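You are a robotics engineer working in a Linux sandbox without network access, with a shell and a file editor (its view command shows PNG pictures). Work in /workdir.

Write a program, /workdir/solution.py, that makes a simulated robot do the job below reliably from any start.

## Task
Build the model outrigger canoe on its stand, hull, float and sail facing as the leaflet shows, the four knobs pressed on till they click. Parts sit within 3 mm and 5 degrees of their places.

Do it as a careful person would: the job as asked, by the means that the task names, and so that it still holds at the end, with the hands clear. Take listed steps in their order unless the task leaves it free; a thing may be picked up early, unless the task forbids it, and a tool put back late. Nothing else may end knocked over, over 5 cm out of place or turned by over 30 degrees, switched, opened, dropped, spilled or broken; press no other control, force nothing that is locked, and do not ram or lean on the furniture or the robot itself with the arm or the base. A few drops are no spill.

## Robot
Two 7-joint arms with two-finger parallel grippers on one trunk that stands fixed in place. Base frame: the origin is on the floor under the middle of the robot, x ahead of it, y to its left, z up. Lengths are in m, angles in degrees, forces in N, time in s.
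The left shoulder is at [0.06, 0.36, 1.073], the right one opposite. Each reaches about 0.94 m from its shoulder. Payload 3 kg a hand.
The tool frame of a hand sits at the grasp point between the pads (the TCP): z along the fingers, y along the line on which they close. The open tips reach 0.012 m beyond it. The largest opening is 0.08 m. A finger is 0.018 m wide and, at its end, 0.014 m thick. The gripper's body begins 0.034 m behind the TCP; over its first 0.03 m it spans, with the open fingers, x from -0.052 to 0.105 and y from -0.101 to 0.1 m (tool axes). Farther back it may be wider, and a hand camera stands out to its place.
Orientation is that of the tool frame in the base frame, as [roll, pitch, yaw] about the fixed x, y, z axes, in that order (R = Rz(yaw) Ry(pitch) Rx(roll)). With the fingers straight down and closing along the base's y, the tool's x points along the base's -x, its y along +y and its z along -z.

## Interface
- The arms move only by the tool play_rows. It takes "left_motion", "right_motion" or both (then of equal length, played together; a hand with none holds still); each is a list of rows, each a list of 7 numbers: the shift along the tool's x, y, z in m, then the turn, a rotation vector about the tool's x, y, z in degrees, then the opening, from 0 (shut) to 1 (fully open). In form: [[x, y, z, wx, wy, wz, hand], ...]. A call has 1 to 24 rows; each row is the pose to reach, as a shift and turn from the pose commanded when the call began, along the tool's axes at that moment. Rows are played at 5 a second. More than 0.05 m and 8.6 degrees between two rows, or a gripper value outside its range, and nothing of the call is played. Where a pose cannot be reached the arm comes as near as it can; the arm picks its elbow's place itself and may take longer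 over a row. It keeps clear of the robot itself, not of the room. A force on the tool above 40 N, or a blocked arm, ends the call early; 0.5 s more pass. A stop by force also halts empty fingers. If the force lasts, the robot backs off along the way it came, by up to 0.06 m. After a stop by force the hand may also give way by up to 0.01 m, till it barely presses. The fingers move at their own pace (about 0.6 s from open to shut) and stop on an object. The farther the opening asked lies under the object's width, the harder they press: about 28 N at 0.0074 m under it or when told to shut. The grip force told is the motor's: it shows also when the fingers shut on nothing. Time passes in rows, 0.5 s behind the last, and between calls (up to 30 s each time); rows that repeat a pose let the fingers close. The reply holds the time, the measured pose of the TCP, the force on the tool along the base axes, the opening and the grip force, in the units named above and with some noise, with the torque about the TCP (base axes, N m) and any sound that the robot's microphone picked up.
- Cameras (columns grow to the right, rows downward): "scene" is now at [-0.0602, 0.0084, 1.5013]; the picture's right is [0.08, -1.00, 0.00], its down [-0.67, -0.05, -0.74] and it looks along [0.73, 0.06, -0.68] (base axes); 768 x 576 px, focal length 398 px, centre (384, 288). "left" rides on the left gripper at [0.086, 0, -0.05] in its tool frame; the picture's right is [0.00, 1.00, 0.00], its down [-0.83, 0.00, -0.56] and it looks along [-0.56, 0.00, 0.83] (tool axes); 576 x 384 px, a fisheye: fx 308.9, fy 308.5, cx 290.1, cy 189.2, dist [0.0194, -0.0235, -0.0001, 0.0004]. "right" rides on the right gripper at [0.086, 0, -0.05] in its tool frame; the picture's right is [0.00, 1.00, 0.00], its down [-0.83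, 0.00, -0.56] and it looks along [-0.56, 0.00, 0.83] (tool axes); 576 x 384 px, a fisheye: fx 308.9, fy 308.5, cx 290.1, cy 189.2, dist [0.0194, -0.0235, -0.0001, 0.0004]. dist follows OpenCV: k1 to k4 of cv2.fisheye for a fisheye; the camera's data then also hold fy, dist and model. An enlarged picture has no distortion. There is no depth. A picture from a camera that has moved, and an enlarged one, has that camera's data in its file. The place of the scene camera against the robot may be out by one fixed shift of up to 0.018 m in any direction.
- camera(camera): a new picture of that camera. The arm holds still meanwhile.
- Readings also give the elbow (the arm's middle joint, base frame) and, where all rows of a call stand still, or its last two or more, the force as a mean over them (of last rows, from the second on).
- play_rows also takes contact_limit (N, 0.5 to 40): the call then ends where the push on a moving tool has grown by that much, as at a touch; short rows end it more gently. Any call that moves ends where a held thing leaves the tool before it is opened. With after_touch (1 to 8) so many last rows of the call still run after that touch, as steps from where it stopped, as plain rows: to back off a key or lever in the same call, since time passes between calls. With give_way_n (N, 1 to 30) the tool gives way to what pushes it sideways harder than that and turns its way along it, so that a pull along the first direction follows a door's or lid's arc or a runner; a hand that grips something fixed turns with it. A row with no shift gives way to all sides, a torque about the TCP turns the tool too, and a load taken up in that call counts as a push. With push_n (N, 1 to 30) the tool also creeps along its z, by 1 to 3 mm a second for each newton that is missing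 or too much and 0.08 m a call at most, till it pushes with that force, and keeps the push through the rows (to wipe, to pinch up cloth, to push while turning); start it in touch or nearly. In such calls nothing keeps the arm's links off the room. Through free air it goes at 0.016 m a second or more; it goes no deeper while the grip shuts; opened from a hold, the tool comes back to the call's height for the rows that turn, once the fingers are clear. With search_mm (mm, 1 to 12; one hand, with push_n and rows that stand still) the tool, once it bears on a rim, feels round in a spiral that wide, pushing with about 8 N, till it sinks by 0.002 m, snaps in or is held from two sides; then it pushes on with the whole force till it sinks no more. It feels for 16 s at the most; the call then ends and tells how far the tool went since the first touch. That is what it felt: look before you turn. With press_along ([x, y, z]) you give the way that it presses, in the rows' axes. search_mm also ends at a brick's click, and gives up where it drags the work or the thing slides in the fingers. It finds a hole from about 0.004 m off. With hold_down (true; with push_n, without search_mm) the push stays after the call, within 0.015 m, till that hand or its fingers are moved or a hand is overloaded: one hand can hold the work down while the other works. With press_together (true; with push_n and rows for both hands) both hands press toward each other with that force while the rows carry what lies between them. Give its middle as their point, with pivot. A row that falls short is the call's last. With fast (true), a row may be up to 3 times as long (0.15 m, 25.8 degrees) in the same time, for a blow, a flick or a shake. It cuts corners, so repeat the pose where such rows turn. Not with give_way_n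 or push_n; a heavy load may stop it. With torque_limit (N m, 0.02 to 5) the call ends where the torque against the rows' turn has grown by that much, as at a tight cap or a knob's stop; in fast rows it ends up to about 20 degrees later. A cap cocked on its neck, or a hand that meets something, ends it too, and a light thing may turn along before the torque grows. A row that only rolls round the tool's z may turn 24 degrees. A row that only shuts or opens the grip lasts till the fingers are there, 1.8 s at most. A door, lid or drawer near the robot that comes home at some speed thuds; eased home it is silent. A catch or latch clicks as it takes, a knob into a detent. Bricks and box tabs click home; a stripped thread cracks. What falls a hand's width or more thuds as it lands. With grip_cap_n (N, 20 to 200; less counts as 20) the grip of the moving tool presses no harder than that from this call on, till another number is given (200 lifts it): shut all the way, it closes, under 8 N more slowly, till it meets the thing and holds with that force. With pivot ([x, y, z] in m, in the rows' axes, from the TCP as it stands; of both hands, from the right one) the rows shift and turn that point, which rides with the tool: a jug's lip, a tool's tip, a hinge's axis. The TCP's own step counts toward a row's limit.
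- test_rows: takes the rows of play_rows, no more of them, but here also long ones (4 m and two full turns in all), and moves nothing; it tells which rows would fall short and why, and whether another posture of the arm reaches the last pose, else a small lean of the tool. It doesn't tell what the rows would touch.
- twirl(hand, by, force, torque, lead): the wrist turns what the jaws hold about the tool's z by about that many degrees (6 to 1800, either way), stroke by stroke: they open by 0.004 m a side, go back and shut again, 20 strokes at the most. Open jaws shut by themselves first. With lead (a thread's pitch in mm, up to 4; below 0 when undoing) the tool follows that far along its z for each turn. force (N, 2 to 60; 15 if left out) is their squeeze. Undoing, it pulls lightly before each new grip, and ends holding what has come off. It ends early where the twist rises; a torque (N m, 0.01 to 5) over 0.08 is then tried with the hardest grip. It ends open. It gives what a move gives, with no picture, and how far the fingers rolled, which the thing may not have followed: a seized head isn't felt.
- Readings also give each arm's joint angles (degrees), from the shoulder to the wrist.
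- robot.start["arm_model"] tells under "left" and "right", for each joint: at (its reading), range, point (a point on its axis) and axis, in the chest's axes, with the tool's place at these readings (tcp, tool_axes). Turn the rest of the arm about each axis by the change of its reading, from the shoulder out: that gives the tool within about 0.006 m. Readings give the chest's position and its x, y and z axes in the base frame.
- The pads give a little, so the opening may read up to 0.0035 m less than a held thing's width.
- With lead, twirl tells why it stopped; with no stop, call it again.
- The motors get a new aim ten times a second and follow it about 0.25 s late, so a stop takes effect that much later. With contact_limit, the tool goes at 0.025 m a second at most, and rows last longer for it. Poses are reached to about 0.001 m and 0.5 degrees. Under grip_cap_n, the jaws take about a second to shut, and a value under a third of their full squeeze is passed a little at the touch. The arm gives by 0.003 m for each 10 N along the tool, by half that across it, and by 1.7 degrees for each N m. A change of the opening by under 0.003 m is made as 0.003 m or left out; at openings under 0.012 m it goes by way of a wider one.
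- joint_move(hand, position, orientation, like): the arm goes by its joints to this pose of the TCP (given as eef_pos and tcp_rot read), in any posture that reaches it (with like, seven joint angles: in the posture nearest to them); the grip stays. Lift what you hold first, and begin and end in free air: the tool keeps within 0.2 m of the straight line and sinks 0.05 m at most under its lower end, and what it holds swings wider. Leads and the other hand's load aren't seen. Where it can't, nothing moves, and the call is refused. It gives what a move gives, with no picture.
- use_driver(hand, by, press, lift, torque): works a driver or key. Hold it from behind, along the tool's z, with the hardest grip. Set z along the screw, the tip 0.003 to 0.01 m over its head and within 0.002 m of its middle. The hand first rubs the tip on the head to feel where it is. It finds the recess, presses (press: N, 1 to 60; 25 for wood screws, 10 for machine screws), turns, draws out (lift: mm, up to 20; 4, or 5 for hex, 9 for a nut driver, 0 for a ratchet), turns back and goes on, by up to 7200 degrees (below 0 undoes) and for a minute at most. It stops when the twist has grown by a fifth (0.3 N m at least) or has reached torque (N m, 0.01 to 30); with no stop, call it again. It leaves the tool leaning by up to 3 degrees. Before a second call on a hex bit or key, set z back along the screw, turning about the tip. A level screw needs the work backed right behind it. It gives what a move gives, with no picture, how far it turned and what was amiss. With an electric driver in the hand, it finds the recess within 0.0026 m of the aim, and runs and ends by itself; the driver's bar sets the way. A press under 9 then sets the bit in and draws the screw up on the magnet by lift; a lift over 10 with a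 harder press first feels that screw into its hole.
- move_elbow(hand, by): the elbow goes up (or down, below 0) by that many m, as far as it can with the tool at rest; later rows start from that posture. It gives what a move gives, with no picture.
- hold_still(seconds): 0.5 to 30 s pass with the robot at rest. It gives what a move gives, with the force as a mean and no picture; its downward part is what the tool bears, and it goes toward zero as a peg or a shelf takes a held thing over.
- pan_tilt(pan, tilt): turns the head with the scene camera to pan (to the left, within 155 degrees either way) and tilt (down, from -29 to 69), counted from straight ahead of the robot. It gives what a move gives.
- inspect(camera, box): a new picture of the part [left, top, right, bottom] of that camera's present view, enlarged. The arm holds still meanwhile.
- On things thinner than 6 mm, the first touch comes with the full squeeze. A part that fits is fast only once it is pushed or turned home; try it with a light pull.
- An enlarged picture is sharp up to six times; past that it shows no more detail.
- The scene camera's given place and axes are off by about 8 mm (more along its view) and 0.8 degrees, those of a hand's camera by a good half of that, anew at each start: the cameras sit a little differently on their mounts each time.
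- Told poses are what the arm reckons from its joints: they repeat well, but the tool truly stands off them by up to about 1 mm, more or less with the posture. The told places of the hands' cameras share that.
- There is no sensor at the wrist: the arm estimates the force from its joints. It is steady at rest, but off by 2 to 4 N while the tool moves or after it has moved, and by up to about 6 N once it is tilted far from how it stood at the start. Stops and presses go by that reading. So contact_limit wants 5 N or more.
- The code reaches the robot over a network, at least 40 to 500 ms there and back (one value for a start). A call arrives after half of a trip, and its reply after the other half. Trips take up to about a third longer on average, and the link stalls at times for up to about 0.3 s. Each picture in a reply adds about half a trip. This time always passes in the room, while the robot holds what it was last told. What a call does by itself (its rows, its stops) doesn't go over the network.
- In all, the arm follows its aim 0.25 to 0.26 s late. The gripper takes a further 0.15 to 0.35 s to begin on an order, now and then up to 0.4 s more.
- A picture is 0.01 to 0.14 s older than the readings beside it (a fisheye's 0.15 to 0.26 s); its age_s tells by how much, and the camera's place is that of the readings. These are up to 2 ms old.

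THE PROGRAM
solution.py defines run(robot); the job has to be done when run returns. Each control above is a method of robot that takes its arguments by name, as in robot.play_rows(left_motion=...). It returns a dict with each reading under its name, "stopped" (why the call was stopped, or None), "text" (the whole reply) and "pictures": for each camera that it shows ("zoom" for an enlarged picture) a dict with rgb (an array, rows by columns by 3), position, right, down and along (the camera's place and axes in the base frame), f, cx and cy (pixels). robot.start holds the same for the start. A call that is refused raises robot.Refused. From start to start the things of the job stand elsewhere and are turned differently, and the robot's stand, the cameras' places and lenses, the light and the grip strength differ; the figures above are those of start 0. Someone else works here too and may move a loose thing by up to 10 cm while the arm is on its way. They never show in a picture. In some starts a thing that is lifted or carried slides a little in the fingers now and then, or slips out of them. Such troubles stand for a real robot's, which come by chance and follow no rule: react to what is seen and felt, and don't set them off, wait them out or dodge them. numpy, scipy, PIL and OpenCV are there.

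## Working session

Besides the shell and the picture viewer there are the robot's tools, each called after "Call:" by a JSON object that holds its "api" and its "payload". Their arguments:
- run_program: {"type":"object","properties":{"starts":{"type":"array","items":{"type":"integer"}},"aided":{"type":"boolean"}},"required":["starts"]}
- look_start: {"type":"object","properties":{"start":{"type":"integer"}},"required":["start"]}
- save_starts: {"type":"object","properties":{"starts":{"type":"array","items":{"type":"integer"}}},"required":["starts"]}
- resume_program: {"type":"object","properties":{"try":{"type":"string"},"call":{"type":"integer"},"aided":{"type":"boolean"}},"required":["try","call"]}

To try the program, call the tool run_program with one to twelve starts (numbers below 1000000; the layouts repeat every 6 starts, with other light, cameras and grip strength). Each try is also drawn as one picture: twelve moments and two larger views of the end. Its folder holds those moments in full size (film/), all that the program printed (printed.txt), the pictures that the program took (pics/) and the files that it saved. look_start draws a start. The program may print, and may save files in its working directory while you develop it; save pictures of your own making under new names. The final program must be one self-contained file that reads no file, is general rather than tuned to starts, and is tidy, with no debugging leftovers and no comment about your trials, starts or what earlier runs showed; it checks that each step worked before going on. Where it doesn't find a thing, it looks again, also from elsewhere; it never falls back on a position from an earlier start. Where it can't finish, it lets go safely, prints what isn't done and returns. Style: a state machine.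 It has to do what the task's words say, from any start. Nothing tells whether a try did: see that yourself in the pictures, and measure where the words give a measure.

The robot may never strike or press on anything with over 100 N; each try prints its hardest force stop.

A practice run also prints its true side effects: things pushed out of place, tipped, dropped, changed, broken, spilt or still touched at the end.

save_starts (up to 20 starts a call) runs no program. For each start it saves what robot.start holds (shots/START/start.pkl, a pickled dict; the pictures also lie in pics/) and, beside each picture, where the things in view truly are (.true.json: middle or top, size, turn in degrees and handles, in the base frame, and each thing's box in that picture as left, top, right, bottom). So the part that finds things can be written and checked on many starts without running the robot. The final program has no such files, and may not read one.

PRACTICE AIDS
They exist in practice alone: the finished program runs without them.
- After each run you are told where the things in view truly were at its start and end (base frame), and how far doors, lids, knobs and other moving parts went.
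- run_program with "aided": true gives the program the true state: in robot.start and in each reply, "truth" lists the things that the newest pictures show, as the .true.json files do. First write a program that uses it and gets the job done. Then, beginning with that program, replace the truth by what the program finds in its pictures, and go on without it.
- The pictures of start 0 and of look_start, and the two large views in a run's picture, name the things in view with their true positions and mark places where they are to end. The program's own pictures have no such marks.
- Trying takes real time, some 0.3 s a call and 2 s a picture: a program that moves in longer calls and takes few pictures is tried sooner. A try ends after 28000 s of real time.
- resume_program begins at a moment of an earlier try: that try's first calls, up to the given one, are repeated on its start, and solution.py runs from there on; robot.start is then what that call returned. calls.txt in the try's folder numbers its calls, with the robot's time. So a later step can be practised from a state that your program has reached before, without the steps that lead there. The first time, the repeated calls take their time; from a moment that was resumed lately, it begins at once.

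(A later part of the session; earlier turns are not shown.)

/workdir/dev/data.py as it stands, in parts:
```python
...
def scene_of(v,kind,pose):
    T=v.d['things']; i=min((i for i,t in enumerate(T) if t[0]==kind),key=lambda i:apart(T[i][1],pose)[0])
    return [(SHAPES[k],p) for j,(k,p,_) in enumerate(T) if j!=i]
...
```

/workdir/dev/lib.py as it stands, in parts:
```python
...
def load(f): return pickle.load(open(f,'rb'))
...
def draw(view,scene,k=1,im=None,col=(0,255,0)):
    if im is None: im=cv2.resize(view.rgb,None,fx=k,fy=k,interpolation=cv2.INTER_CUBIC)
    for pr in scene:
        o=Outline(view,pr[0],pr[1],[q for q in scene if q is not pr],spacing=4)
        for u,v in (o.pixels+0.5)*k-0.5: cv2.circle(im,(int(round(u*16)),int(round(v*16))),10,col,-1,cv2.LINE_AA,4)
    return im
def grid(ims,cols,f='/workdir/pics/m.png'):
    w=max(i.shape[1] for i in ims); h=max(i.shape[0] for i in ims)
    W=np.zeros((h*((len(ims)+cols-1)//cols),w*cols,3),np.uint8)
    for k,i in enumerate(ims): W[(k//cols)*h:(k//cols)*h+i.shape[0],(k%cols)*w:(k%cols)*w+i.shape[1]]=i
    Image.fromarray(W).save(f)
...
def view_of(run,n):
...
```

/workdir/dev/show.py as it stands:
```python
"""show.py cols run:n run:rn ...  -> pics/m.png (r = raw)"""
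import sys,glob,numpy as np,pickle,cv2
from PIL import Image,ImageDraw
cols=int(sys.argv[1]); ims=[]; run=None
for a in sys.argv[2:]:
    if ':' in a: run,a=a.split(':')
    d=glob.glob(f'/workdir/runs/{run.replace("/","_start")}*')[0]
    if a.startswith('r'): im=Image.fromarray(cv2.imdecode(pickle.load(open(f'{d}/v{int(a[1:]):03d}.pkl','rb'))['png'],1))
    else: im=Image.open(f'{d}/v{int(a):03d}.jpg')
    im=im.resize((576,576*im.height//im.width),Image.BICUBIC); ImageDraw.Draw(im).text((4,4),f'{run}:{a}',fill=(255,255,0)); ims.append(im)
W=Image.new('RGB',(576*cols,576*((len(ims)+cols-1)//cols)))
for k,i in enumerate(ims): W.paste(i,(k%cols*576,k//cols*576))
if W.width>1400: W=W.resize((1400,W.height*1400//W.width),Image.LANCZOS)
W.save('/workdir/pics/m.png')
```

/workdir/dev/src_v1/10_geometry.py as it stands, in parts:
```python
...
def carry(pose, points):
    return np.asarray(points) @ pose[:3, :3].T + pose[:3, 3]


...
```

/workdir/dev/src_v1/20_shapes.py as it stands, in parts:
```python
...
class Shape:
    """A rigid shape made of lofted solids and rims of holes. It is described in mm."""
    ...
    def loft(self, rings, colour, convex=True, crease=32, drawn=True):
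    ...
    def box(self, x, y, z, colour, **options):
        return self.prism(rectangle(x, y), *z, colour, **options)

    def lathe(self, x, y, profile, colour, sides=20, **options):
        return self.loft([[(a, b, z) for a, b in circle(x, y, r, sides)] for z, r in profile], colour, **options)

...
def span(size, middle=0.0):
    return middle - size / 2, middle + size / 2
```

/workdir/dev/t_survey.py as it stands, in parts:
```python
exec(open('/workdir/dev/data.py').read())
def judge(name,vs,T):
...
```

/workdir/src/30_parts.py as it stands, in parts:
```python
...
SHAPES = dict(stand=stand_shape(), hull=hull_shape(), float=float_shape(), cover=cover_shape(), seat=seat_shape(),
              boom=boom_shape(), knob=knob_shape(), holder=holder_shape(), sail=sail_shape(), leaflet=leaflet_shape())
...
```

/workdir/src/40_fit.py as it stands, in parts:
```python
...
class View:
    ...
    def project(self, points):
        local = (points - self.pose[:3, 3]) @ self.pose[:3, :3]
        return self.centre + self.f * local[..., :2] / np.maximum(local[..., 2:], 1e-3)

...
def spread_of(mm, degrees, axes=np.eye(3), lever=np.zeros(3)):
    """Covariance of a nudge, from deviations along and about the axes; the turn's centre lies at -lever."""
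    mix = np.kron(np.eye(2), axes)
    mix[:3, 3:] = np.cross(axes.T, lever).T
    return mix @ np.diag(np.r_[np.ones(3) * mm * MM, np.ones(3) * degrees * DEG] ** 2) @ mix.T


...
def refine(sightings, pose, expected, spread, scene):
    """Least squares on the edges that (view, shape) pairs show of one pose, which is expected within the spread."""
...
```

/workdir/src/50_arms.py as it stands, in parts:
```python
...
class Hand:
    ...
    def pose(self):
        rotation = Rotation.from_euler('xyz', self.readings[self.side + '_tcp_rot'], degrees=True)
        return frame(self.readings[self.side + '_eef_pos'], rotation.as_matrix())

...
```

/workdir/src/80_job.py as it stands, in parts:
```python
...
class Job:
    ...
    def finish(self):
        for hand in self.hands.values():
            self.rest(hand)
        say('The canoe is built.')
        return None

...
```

View /workdir/start0/pics/000_scene.png

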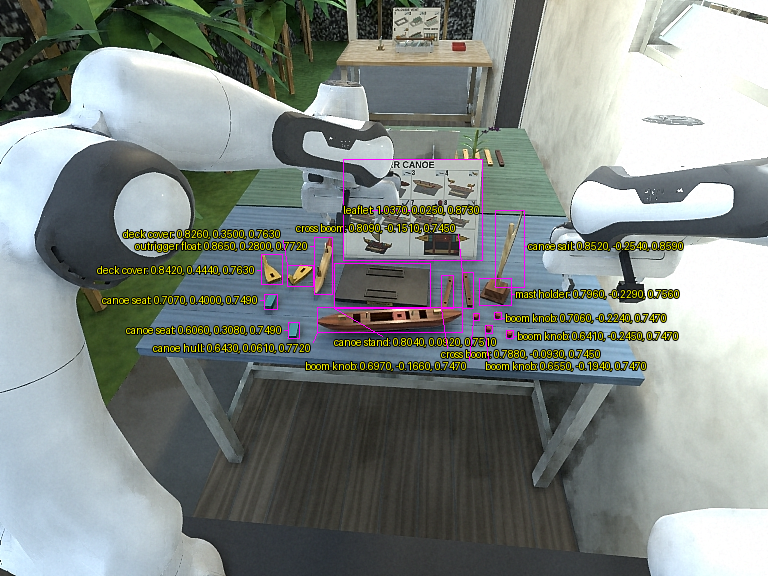

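```bash
cd /workdir; tail -5 runs/032_start18/calls.txt | cut -c1-400; cat runs/032_start18/printed.txt; for s in 19 23; do echo ---- $s; sed -n '/== pick sail/,$p' runs/032_start$s/log.txt | cut -c1-200| head -60; done
```

```text
458 611.2 s inspect
459 617.0 s play_rows
460 620.2 s play_rows
461 621.5 s joint_move
462 623.8 s play_rows
Trouble: the foot of the mast is not seen
Trouble: the sail left the right hand
Not done: sail
---- 19
== pick sail (call 643, 160s cpu)
c644 926.5 play_rows r 6  [667.6 -42.7 941.9] yaw -6 F [ 1.2  0.2 -0.3] w 31.9 g 0 j3 6 j7 36 ey -0.26 
c645 928.7 play_rows r 6  [ 783.3 -221.6  997.7] yaw -50 F [-0.1 -0.9 -0.7] w 31.9 g 0 j3 -4 j7 59 ey -0.30 
c646 929.8 play_rows r 2  [ 800.9 -252.3 1007.8] yaw -57 F [-0.4 -0.7 -1.9] w 31.9 g 0 j3 -6 j7 63 ey -0.31 
c647 view 173 right f=498
   fit sail q 0.76 c 0.95 n 212 d [-0.03  0.53 -1.9  -0.06 -0.12  0.49] sd 0.45 at [ 795.1 -248.6  745.3] 153.4 [ 1.5 -0.7]
c648 931.4 play_rows r 1  [ 801.  -251.4  986.8] yaw -57 F [-0.1  1.3 -2.3] w 31.9 g 0 j3 -6 j7 63 ey -0.31 
c649 view 174 right f=485
   fit sail q 0.80 c 0.94 n 217 d [ 0.42 -0.68 -0.27 -0.06 -0.02  0.08] sd 0.32 at [ 795.5 -249.3  745. ] 153.4 [ 1.5 -0.7]
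c650 933.1 play_rows r 2  [ 800.8 -252.4  972.7] yaw -57 F [ 0.1 -0.1 -0.7] w 31.9 g 0 j3 -6 j7 63 ey -0.31 
c651 934.2 play_rows r 2  [ 801.4 -251.9  960.9] yaw -57 F [-0.7  0.4 -0.7] w 31.9 g 0 j3 -5 j7 62 ey -0.31 
c652 935.6 play_rows r 2  [ 801.3 -252.   961.1] yaw -57 F [-0.8  0.5 -0.5] w 11.5 g 36 j3 -6 j7 62 ey -0.31 
c653 937.3 play_rows r 5  [ 802.1 -252.6 1001.1] yaw -57 F [-0.5 -1.2 -0.7] w 11.8 g 37 j3 -6 j7 63 ey -0.31 
c654 view 175 right f=389
   fit sail q 0.75 c 0.99 n 166 d [-0.4  -0.55  0.15  0.12  0.33 -0.08] sd 0.23 at [ 796.5 -250.1  785.3] 153.3 [ 1.7 -1. ]
== bring sail (call 654, 162s cpu)
c655 941.7 play_rows r 12  [ 726.5  -99.  1055. ] yaw 9 F [ 0.5 -0.4 -1.6] w 11.8 g 36 j3 6 j7 14 ey -0.28 
c656 944.2 play_rows r 9  [ 669.6   21.5 1037.5] yaw 59 F [ 0.  -0.8 -0.1] w 11.8 g 36 j3 16 j7 -23 ey -0.26 
c657 945.5 joint_move r  {'hand': 'right', 'position': [0.6696, 0.0215, 1.0375], 'orientation': [179.6, 0.4, -120.8], 'like': [31.90868541427386, 32.82600548409898, 0.0, 76.54909665994617, 0.564968423
c658 view 176 right f=465
   fit sail q 0.75 c 0.71 n 204 d [-0.49 -0.26  0.12  0.03  0.11 -0.37] sd 0.19 at [668.1  24.2 821.6] -91.3 [ 0.4 -0.3]
c659 view 177 right f=1394
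   fit hull q 0.67 c 0.79 n 379 d [ 0.63  0.7  -0.01 -0.   -0.01  0.1 ] sd 0.07 at [670.5  47.3 756. ] -90.4 [-0.  0.]
   fit sail q 0.57 c 0.39 n 157 d [-0.82 -1.89 -0.01 -0.51  0.18  0.2 ] sd 0.20 at [667.3  22.3 821.6] -91.1 [0.6 0.2]
SAY Trouble: the foot of the mast is not seen
== recover sail (call 659, 164s cpu)
== put_down sail (call 659, 164s cpu)
c660 951.6 play_rows r 12  [ 674.3 -173.7 1093.5] yaw 120 F [ 0.  -0.1 -1.2] w 11.8 g 36 j3 4 j7 -102 ey -0.32 
c661 954.6 play_rows r 12  [ 678.2 -271.3  971.2] yaw 150 F [-0.4 -1.2 -0.5] w 11.8 g 36 j3 4 j7 -141 ey -0.34 
c662 view 178 right f=388
   fit sail q 0.71 c 0.82 n 168 d [ 0.13 -0.1   1.05  0.23  0.44 -0.99] sd 0.22 at [ 677.8 -270.7  756.5] -0.9 [ 0.3 -0.3]
c663 956.3 play_rows r 2  [ 675.3 -269.8  961. ] yaw 152 F [-0.9 -0.5 -1.5] w 11.8 g 37 j3 4 j7 -142 ey -0.34 
c664 957.8 play_rows r 4  [ 675.5 -269.9  954.7] yaw 152 F [-0.2 -0.1 -0.1] w 11.8 g 36 j3 4 j7 -142 ey -0.34 
c665 959.2 play_rows r 2  [ 675.5 -270.   954.8] yaw 152 F [-0.2 -0.1  0.1] w 32.9 g 0 j3 4 j7 -142 ey -0.34 
c666 961.0 play_rows r 5  [ 675.  -269.5  994.4] yaw 152 F [ 1.3 -0.8 -1.4] w 32.9 g 0 j3 5 j7 -142 ey -0.34 heard: thud, thud, thud
c667 view 179 right f=484
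   fit sail q 0.21 c -0.72 n 228 d [-2.75 -0.61  1.84 -1.82 -2.85  1.74] sd 0.49 at [ 673.1 -270.8  741.8] 1.8 [-2.9  1.8]
SAY Trouble: the sail is not where it was
== give_up sail (call 667, 166s cpu)
SAY Not done: sail
---- 23
== pick sail (call 437, 95s cpu)
c438 654.1 play_rows r 6  [660.6 -35.1 939.5] yaw 9 F [-0.3  1.8 -0.3] w 31.8 g 0 j3 -3 j7 18 ey -0.24 
c439 656.0 play_rows r 6  [ 767.4 -222.2  993. ] yaw -16 F [-2.8  0.5 -1. ] w 31.8 g 0 j3 -10 j7 24 ey -0.29 
c440 657.1 play_rows r 2  [ 804.  -284.8 1007.5] yaw -24 F [-1.5  1.7 -1.3] w 31.8 g 0 j3 -12 j7 26 ey -0.31 
c441 view 110 right f=502
   fit sail q 0.76 c 0.55 n 215 d [-1.59  0.62 -2.89  0.19  0.54 -0.01] sd 0.46 at [ 797.3 -285.4  744.7] -174.6 [1.8 0.1]
c442 658.9 play_rows r 1  [ 803.9 -286.   985.4] yaw -25 F [ 0.5  2.4 -2. ] w 31.8 g 0 j3 -12 j7 26 ey -0.31 
c443 view 111 right f=495
   fit sail q 0.80 c 0.71 n 219 d [-0.26  0.12  0.12  0.07  0.24  0.09] sd 0.34 at [ 797.  -285.3  744.8] -174.5 [2. 0.]
c444 660.7 play_rows r 2  [ 804.9 -284.6  973. ] yaw -25 F [-2.5  0.7 -0.5] w 31.8 g 0 j3 -12 j7 26 ey -0.31 
c445 662.0 play_rows r 3  [ 804.9 -285.7  960.5] yaw -25 F [-0.9  1.5 -1.1] w 31.8 g 0 j3 -11 j7 26 ey -0.31 
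c446 663.5 play_rows r 2  [ 804.8 -285.3  960.4] yaw -24 F [-0.9  0.5  0.9] w 11.5 g 45 j3 -11 j7 26 ey -0.31 
c447 665.1 play_rows r 5  [ 806.2 -285.1 1000.9] yaw -25 F [-0.6  0.8 -2.1] w 11.8 g 45 j3 -11 j7 27 ey -0.32 
c448 view 112 right f=394
   fit sail q 0.74 c 0.85 n 156 d [ 0.7  -0.13 -0.14 -0.1  -0.15 -1.  ] sd 0.27 at [ 799.3 -285.1  785.1] -175.6 [ 2.1 -0.1]
== bring sail (call 448, 97s cpu)
c449 670.1 play_rows r 12  [ 737.  -123.4 1053.9] yaw 18 F [-2.5  1.1 -1.1] w 11.8 g 45 j3 -5 j7 -0 ey -0.27 
c450 673.1 play_rows r 11  [ 668.6   38.  1038.1] yaw 61 F [-0.3  0.6  0.4] w 11.8 g 45 j3 5 j7 -26 ey -0.23 
c451 view 113 right f=474
   fit sail q 0.73 c 0.94 n 202 d [-0.01 -0.4   0.26  0.04 -0.04  0.54] sd 0.21 at [670.   38.3 822.4] -89.5 [-0.3  0. ]
c452 view 114 right f=1434
   fit hull q 0.61 c 0.82 n 379 d [ 0.4   0.59 -0.01 -0.   -0.01  0.01] sd 0.07 at [670.3  63.9 756. ] -90.3 [-0.  0.]
   fit sail q 0.57 c 0.43 n 170 d [-2.23 -4.54 -0.05 -1.19  0.6   0.16] sd 0.20 at [667.8  33.7 822.4] -89.3 [0.3 1.2]
SAY Trouble: the foot of the mast is not seen
== recover sail (call 452, 100s cpu)
== put_down sail (call 452, 100s cpu)
c453 680.0 play_rows r 12  [ 673.1 -151.1 1092.7] yaw 120 F [-1.3  1.1 -1.8] w 11.8 g 45 j3 10 j7 -100 ey -0.32 
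c454 683.1 play_rows r 12  [ 675.8 -245.4  970.4] yaw 150 F [-0.2  1.5  0. ] w 11.8 g 45 j3 9 j7 -137 ey -0.34 
c455 view 115 right f=396
   fit sail q 0.72 c 0.75 n 160 d [ 0.28 -0.08  0.88  0.22  0.39 -1.48] sd 0.26 at [ 674.7 -246.   755.6] -1.6 [ 0.6 -0. ]
c456 684.9 play_rows r 2  [ 673.3 -244.8  960.9] yaw 152 F [-0.4  1.3  1.7] w 11.8 g 45 j3 10 j7 -138 ey -0.34 
c457 686.3 play_rows r 4  [ 673.5 -244.8  955.6] yaw 152 F [0. 3. 1.] w 11.8 g 45 j3 10 j7 -138 ey -0.34 
c458 687.8 play_rows r 2  [ 673.5 -244.8  955.6] yaw 152 F [0.1 3.  1.3] w 32.9 g 0 j3 10 j7 -138 ey -0.34 
c459 689.5 play_rows r 5  [ 673.5 -244.6  995.2] yaw 152 F [-1.6  0.5  0.2] w 32.9 g 0 j3 10 j7 -139 ey -0.34 heard: thud, thud
c460 view 116 right f=493
   fit sail q 0.28 c -0.65 n 218 d [-9.21 -5.01  0.72  0.13 -3.12 -0.63] sd 0.48 at [ 665.8 -250.3  740.7] -0.6 [-3.1 -0.1]
SAY Trouble: the sail is not where it was
== give_up sail (call 460, 103s cpu)
SAY Not done: sail
```

```bash
cd /workdir; python3 dev/show.py 3 032/18:113 114 115 116 117 r117
```

```text
(no output)
```

View /workdir/pics/m.png

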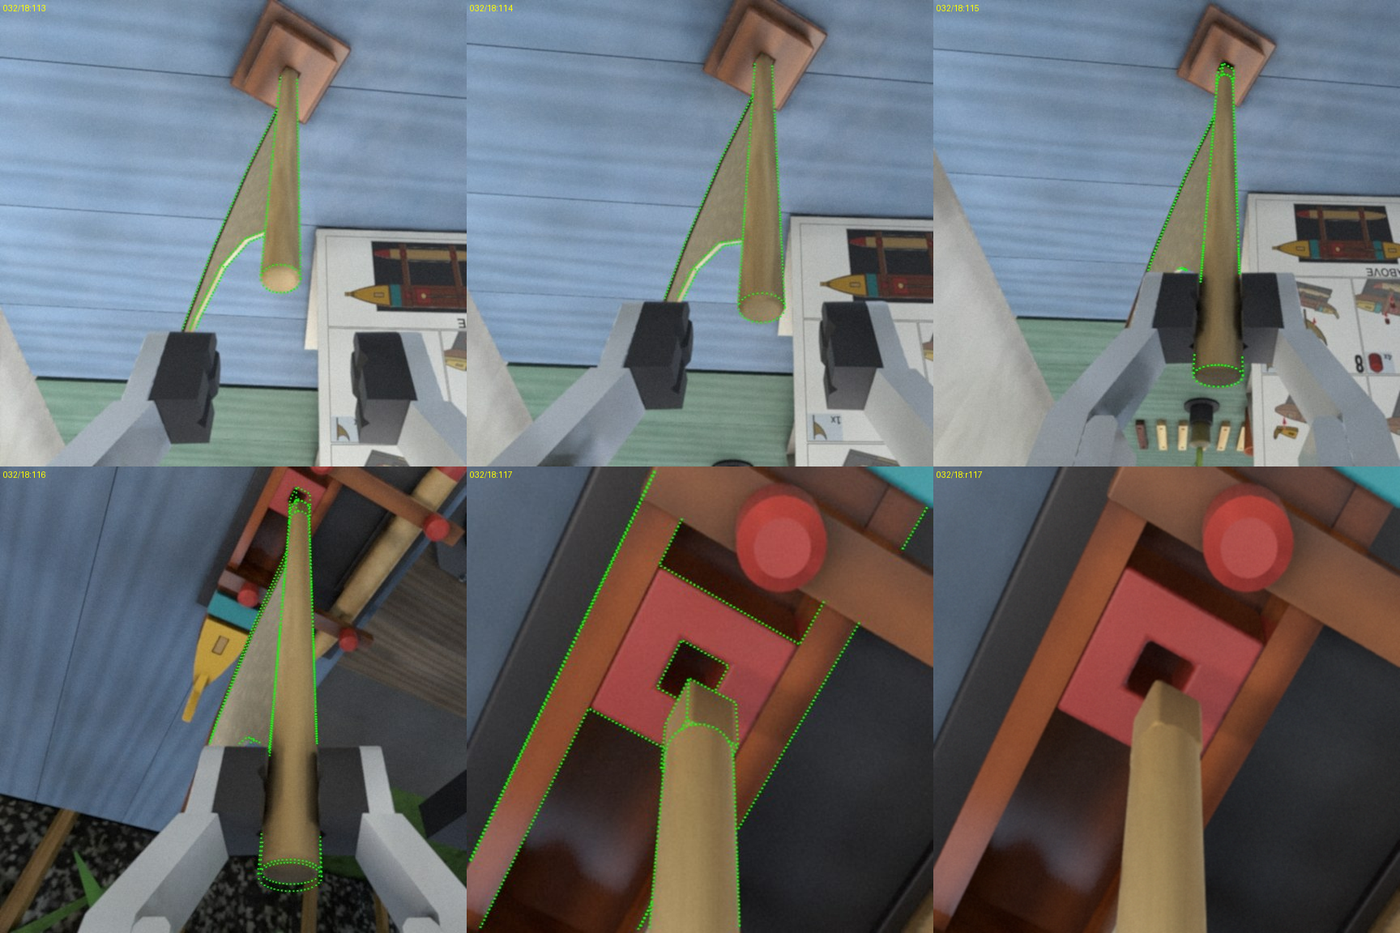

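```bash
cd /workdir; python3 - <<'E'
import json,glob
seen=set()
for s in range(1002,1008):
  for f in glob.glob(f'shots/{s}/pics/*.true.json'):
    for t in json.load(open(f))['things']:
        if ('sail' in t['name'] or 'holder' in t['name']) and (s,t['name']) not in seen:
            seen.add((s,t['name'])); print(s,{k:v for k,v in t.items() if k not in('box',)})
E
grep -n "sail" runs/032_start1[89]/log.txt | head -20
```

```text
1002 {'name': 'canoe sail', 'centre': [0.852, -0.254, 0.859], 'size': [0.129, 0.012, 0.225], 'yaw': 155.0, 'tilt': 2, 'foot_top_z': [0.745, 0.973]}
1003 {'name': 'canoe sail', 'centre': [0.85, -0.277, 0.859], 'size': [0.129, 0.012, 0.225], 'yaw': 153.0, 'tilt': 2, 'foot_top_z': [0.745, 0.973]}
1004 {'name': 'canoe sail', 'centre': [0.861, -0.256, 0.859], 'size': [0.129, 0.012, 0.225], 'yaw': 171.0, 'tilt': 2, 'foot_top_z': [0.745, 0.973]}
1005 {'name': 'canoe sail', 'centre': [0.89, -0.255, 0.859], 'size': [0.129, 0.012, 0.225], 'yaw': 152.0, 'tilt': 2, 'foot_top_z': [0.745, 0.973]}
1006 {'name': 'canoe sail', 'centre': [0.87, -0.212, 0.859], 'size': [0.129, 0.012, 0.225], 'yaw': -153.0, 'tilt': 2, 'foot_top_z': [0.745, 0.973]}
1006 {'name': 'mast holder', 'centre': [0.815, -0.24, 0.756], 'size': [0.07, 0.07, 0.033], 'yaw': -153.0, 'tilt': 0, 'foot_top_z': [0.74, 0.773]}
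1007 {'name': 'canoe sail', 'centre': [0.859, -0.279, 0.859], 'size': [0.129, 0.012, 0.225], 'yaw': -175.0, 'tilt': 2, 'foot_top_z': [0.745, 0.973]}
1007 {'name': 'mast holder', 'centre': [0.798, -0.284, 0.756], 'size': [0.07, 0.07, 0.033], 'yaw': -175.0, 'tilt': 0, 'foot_top_z': [0.74, 0.773]}
runs/032_start18/log.txt:29:    sail [ 852. -255.  858.] 155 2 None
runs/032_start18/log.txt:730:== pick sail (call 443, 107s cpu)
runs/032_start18/log.txt:735:   fit sail q 0.76 c 0.97 n 229 d [ 1.29 -1.85 -2.35 -0.22 -0.03 -0.07] sd 0.39 at [ 797.1 -230.9  745. ] 155.1 [ 1.5 -0.5]
runs/032_start18/log.txt:738:   fit sail q 0.77 c 0.99 n 234 d [-0.94  1.99  0.11  0.05  0.11  0.09] sd 0.31 at [ 796.1 -228.9  745.1] 155.2 [ 1.6 -0.6]
runs/032_start18/log.txt:744:   fit sail q 0.66 c 0.99 n 195 d [-0.93 -0.48 -0.28 -0.1   0.52  1.2 ] sd 0.22 at [ 795.7 -229.3  785.2] 156.1 [ 2.3 -0.7]
runs/032_start18/log.txt:745:   fit sail q 0.66 c 0.99 n 195 d [-1.04 -0.48 -0.4  -0.1   0.64  1.28] sd 0.23 at [ 795.6 -229.3  785.1] 156.1 [ 2.4 -0.7]
runs/032_start18/log.txt:746:== bring sail (call 454, 109s cpu)
runs/032_start18/log.txt:750:   fit sail q 0.62 c 0.90 n 243 d [ 2.67 -6.2   0.81 -1.41 -0.58  1.33] sd 0.19 at [672.5  35.2 822.6] -89.1 [-0.7  1.6]
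runs/032_start18/log.txt:751:   fit sail q 0.64 c 0.94 n 229 d [-0.68  0.05  2.87  0.92  0.65  0.88] sd 0.16 at [669.2  41.5 824.7] -89.5 [ 0.5 -0.7]
runs/032_start18/log.txt:754:   fit sail q 0.64 c 0.34 n 146 d [ 0.27  0.13  0.02  0.04 -0.07  0.31] sd 0.20 at [669.4  41.6 824.7] -89.2 [ 0.5 -0.7]
runs/032_start18/log.txt:756:== recover sail (call 458, 112s cpu)
runs/032_start18/log.txt:757:== put_down sail (call 458, 112s cpu)
runs/032_start18/log.txt:761:SAY Trouble: the sail left the right hand
runs/032_start18/log.txt:762:== give_up sail (call 461, 114s cpu)
runs/032_start18/log.txt:763:SAY Not done: sail
runs/032_start19/log.txt:30:    sail [ 851. -278.  859.] 153 1 None
runs/032_start19/log.txt:860:    sail [ 851. -278.  858.] 153 2 None
runs/032_start19/log.txt:1147:== pick sail (call 643, 160s cpu)
runs/032_start19/log.txt:1152:   fit sail q 0.76 c 0.95 n 212 d [-0.03  0.53 -1.9  -0.06 -0.12  0.49] sd 0.45 at [ 795.1 -248.6  745.3] 153.4 [ 1.5 -0.7]
runs/032_start19/log.txt:1155:   fit sail q 0.80 c 0.94 n 217 d [ 0.42 -0.68 -0.27 -0.06 -0.02  0.08] sd 0.32 at [ 795.5 -249.3  745. ] 153.4 [ 1.5 -0.7]
```

```bash
cd /workdir; cat dev/ba2.py | head -70; grep -l "== pick sail" runs/*/log.txt
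```

```text
exec(open('/workdir/dev/lib.py').read())
P0=dict(st_L=260,st_W=160,st_h=16,st_b=1.2,st_top=21.8,hc_y=45.5,hc_l=103,hc_w=24,hc_ol=112,hc_ow=34.5,fc_y=-50.3,fc_l=83,fc_w=21.7,fc_ol=92,fc_ow=32.7,
 f_z=19,f_r=12.1,f_rz=12.1,f_x0=-125,f_r0=3.3,f_z0=19,f_x1=-110,f_r1=7.4,f_z1=19,f_x2=-90,f_r2=11,f_z2=19,f_x3=-70,f_x4=70,f_x5=90,f_r5=11,f_z5=21.3,f_x6=110,f_r6=7.4,f_z6=29.3,f_x7=125,f_r7=3.3,f_z7=39,
 fk_l=80,fk_w=19.4,fk_h=16,fp_r=6,fp_top=46,fpin_x=58,fpin_r=3.05,fpin_z1=62,fpin_top=64,fpin_r2=1.75,
 h_deck=45.5,pin_x=58,pin_r=3.05,pin_z1=62,pin_top=64,pin_r2=1.75,peg_x=122.2,peg_l=20,peg_w=8,peg_top=56.4,in_w=31.8,sp0=75.7,sp1=94.5,hold=50.5,ms0=8,ms1=40,ms_x=24,ms_w=10.8,
 h_w1=24.2,h_w2=22,h_w3=17.45,h_w4=11.6,h_w5=4.2,h_x1=100,h_x2=125,h_x3=145,h_x4=165,h_x5=185,h_b1=7,h_b2=9.6,h_b3=13.6,h_b4=21.9,h_b5=35.4,h_e=0.62)
SIDES=12
def model(kind,P):
    globals().update(P); s=Shape()
    if kind=='stand':
        s.loft([at_height(rectangle(span(st_L-2*b),span(st_W-2*b)),z) for z,b in((0,0),(st_h-st_b,0),(st_h,st_b))],'dark',crease=50)
        for y,l,w,ol,ow in((hc_y,hc_l,hc_w,hc_ol,hc_ow),(fc_y,fc_l,fc_w,fc_ol,fc_ow)):
            i=s.box(span(ol),span(ow,y),(st_h,st_top),'dark'); s.rim(at_height(rectangle(span(l),span(w,y)),st_top),UP,i)
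    if kind=='float':
        st=[(f_x0,f_r0,f_z0),(f_x1,f_r1,f_z1),(f_x2,f_r2,f_z2),(f_x3,f_r,f_z),(f_x4,f_r,f_z),(f_x5,f_r5,f_z5),(f_x6,f_r6,f_z6),(f_x7,f_r7,f_z7)]
        rings=[[(x,y,z+c*f_rz/f_r) for y,c in circle(0,0,r,SIDES)] for x,r,z in st]
        i=s.loft(rings,'tan',convex=False,crease=50)
        r=np.array(rings[5]); s.rim(r,unit((r+np.roll(r,-1,0))/2-r.mean(0)),i)
        s.box(span(fk_l),span(fk_w),(0,fk_h),'tan')
        for e in(-1,1):
            s.lathe(e*fpin_x,0,[(26,fp_r),(fp_top,fp_r)],'tan')
            s.lathe(e*fpin_x,0,[(fp_top,fpin_r),(fpin_z1,fpin_r),(fpin_top,fpin_r2)],'tan',crease=50)
    if kind=='hull':
        st=[(h_x1,h_w1,h_b1),(h_x2,h_w2,h_b2),(h_x3,h_w3,h_b3),(h_x4,h_w4,h_b4),(h_x5,h_w5,h_b5)]
        st=[(-x,w,b) for x,w,b in st[::-1]]+st; a=np.linspace(0,np.pi,13)
        i=s.loft([[(x,w*np.sign(np.cos(t))*abs(np.cos(t))**h_e,h_deck-(h_deck-b)*abs(np.sin(t))**h_e) for t in a] for x,w,b in st],'brown',crease=45)
        for x in((-sp1,-sp0),(sp0,sp1),(-hold,ms0),(ms1,hold)): s.rim(at_height(rectangle(x,span(in_w)),h_deck),UP,i)
        s.rim(at_height(rectangle(span(ms_w,ms_x),span(ms_w)),h_deck),UP,i)
        s.box(span(99.7),span(21.4),(0,16),'brown')
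        for e in(-1,1):
            s.box(span(peg_l,e*peg_x),span(peg_w),(h_deck,peg_top),'tan')
            s.lathe(e*pin_x,0,[(h_deck,pin_r),(pin_z1,pin_r),(pin_top,pin_r2)],'tan',crease=50)
    n=[len(l) for l in s.lines]
    L=np.concatenate(s.lines); s.finish(); s.lines=L if False else s.lines
    return s
KINDS=['stand','hull','float']
views=[view_of('031',n) for n in range(1,45)]; told=[v.pose.copy() for v in views]
T0=views[0].d['things']; others=[(SHAPES[k],p) for k,p,_ in T0 if k not in KINDS]
try: st=load('/workdir/dev/ba2.pkl')
except: st=dict(corr=np.zeros((22,6)),mount=np.zeros((2,6)),poses={k:p for k,p,_ in T0 if k in KINDS},P={})
for k in P0: st['P'].setdefault(k,P0[k])
FIXED=set('st_L h_x1 h_x2 h_x3 h_x4 f_x3 f_x4 fk_l fk_w fk_h'.split())
def setviews():
    for i,(v,t) in enumerate(zip(views,told)): v.pose=nudged(t,st['corr'][i//2])@nudged(np.eye(4),st['mount'][int(v.d['side']=='right')])
def step(sig_mm):
    setviews(); P=st['P']; M={k:model(k,P) for k in KINDS}; names=[k for k in P0 if k not in FIXED]; dL={k:[] for k in KINDS}
    for j,k in enumerate(names):
        n='stand' if k[:3] in('st_','hc_','fc_') else 'float' if k[0]=='f' else 'hull'
        Q=dict(P); Q[k]+=0.003; L=model(n,Q).lines
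        if L.shape==M[n].lines.shape: dL[n].append((j,(L[:,:6]-M[n].lines[:,:6])/0.003))
    scene=[(M[k],st['poses'][k]) for k in KINDS]; iV,iO=12,12+6*22; iD=iO+18; N=iD+len(names)
    H=np.zeros((N,N)); g=np.zeros(N); res={k:np.zeros(3) for k in KINDS}
    for vi,v in enumerate(views):
        for oi,(k,pr) in enumerate(zip(KINDS,scene)):
            ppm=v.f/0.2*MM; sig=min(max(sig_mm*ppm,0.7),5)
            o=Outline(v,pr[0],pr[1],[q for q in scene if q is not pr]+others,6)
            if len(o)<8: continue
            off,cl=o.peaks(12); kk=cl*np.exp(-0.5*(off/sig)**2); w=kk.sum(1); r=(kk*off).sum(1)/(w+1e-9); w=w/(w+0.15)*o.weight
            J=o.slopes(); s=J[:,:3]; Rv=v.pose[:3,:3]; cr=np.cross(o.points-v.pose[:3,3],s)
            cols=[np.arange(6)+6*int(v.d['side']=='right'),iV+6*(vi//2)+np.arange(6),iO+6*oi+np.arange(6)]; B=[-np.c_[s@Rv,cr@Rv],-np.c_[s,cr],J]
            sl=s@pr[1][:3,:3]
            for j,dd in dL[k]:
                dp=dd[o.line,:3]*(1-o.share[:,None])+dd[o.line,3:]*o.share[:,None]
                cols.append([iD+j]); B.append(np.sum(dp*sl,1,keepdims=True))
            cols=np.concatenate(cols); B=np.hstack(B); W=w/(max(0.2*ppm,0.8)**2+0.3*sig**2)/(1+np.bincount(o.line)[o.line]/8)
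            H[np.ix_(cols,cols)]+=B.T@(B*W[:,None]); g[cols]+=B.T@(W*r); res[k]+=(w.sum(),(w*(r/ppm)**2).sum(),o.weight.sum())
    pri=np.zeros(N); x0=np.zeros(N)
    pri[:12]=np.tile([.5e-3]*3+[.2*DEG]*3,2); x0[:12]=st['mount'].ravel()
    pri[iV:iO]=np.tile([.6e-3]*3+[.1*DEG]*3,22); x0[iV:iO]=st['corr'].ravel()
    pri[iO:iD]=np.tile([2e-3,2e-3,1e-6,1e-6,1e-6,1*DEG],3); pri[iD:]=1.5
runs/027_start0/log.txt
runs/032_start18/log.txt
runs/032_start19/log.txt
runs/032_start23/log.txt
```

```bash
cd /workdir; cat > /tmp/t1.py <<'E'
exec(open('/workdir/dev/data.py').read())
def sail(L=225,r=6,dz=0,sides=16):
    shape = Shape()
    shape.box(span(10), span(10), (0, 25), 'tan')
    shape.lathe(0, 0, [(25, r), (L, r)], 'tan', sides=sides)
    ribs = [(-6, 59, 194.5), (-35.5, 71.7, 170.7), (-53.1, 79.6, 164.8), (-65.8, 91.8, 160.5), (-94.2, 119, 172.4),(-118, 164, 203), (-124, 203, 205.7)]
    shape.loft([[(x, -1.5, low+dz), (x, 1.5, low+dz), (x, 1.5, high+dz), (x, -1.5, high+dz)] for x, low, high in ribs],'tan', convex=False)
    return shape.finish()
def mast(L=225,r=6):
    shape = Shape(); shape.lathe(0, 0, [(25, r), (L, r)], 'tan', sides=16); return shape.finish()
sets=[('032_start18',(6,113,114)),('032_start19',(6,173,174)),('032_start23',(6,110,111))]
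V=[[view_of(r,n) for n in ns] for r,ns in sets]
for r in (5.7,5.85,6,6.15):
  for vs in V:
    p=vs[2].d['fits'][0][1]; sc=scene_of(vs[2],'sail',p); s=mast(225,r)
    out=[]
    for sub in ([1],[2],[0,1,2]):
        f=refine([(vs[i],s) for i in sub],p,p,spread_of([2,2,5],[2,2,0.1]),sc); f=refine([(vs[i],s) for i in sub],f.pose,p,spread_of([2,2,5],[2,2,0.1]),sc)
        out.append('%s q%.2f'%((f.pose[:3,3]*1e3).round(1),f.quality))
    print(r,*out)
ims=[]
for vs in V:
    p=vs[2].d['fits'][0][1]; v=vs[0]; px=v.project(carry(p,SHAPES['sail'].middle)).astype(int)
    im=draw(v,[(SHAPES['sail'],p)],3); y,x=px[1]*3,px[0]*3; ims.append(im[max(0,y-300):y+300,max(0,x-230):x+230])
grid(ims,3)
E
python3 /tmp/t1.py
```

```text
5.7 [ 796.4 -230.9  749.3] q0.83 [ 792.8 -229.1  748.6] q0.80 [ 795.1 -229.3  747.6] q0.49
5.7 [ 793.9 -247.1  749.9] q0.85 [ 794.2 -247.7  749.1] q0.85 [ 795.4 -249.6  746.1] q0.73
5.7 [ 795.2 -284.9  748. ] q0.84 [ 795.  -284.6  748.6] q0.85 [ 795.3 -284.8  748.2] q0.84
5.85 [ 796.8 -230.8  747.2] q0.83 [ 796.1 -228.9  747.3] q0.80 [ 795.4 -229.3  746.9] q0.49
5.85 [ 794.3 -247.6  747.3] q0.85 [ 794.5 -248.1  747.1] q0.85 [ 795.7 -249.7  745.5] q0.81
5.85 [ 795.3 -284.8  745.3] q0.85 [ 795.3 -284.7  746.6] q0.87 [ 795.9 -285.   747. ] q0.85
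6 [ 797.4 -230.8  745. ] q0.83 [ 797.1 -228.7  745.7] q0.80 [ 793.7 -229.5  746. ] q0.49
6 [ 794.9 -248.5  745. ] q0.86 [ 795.  -248.8  745.1] q0.86 [ 796.  -250.1  744.9] q0.84
6 [ 796.1 -285.1  742.8] q0.85 [ 796.3 -285.1  744.7] q0.87 [ 796.9 -285.3  745.4] q0.84
6.15 [ 798.5 -230.7  742.9] q0.83 [ 797.5 -228.7  743.7] q0.80 [ 793.5 -229.8  745.3] q0.47
6.15 [ 795.3 -249.1  742.6] q0.86 [ 795.6 -249.6  743.2] q0.86 [ 796.1 -250.3  744.2] q0.81
6.15 [ 797.1 -285.5  740.7] q0.85 [ 797.2 -285.5  742.8] q0.87 [ 797.4 -285.6  742.2] q0.83
```

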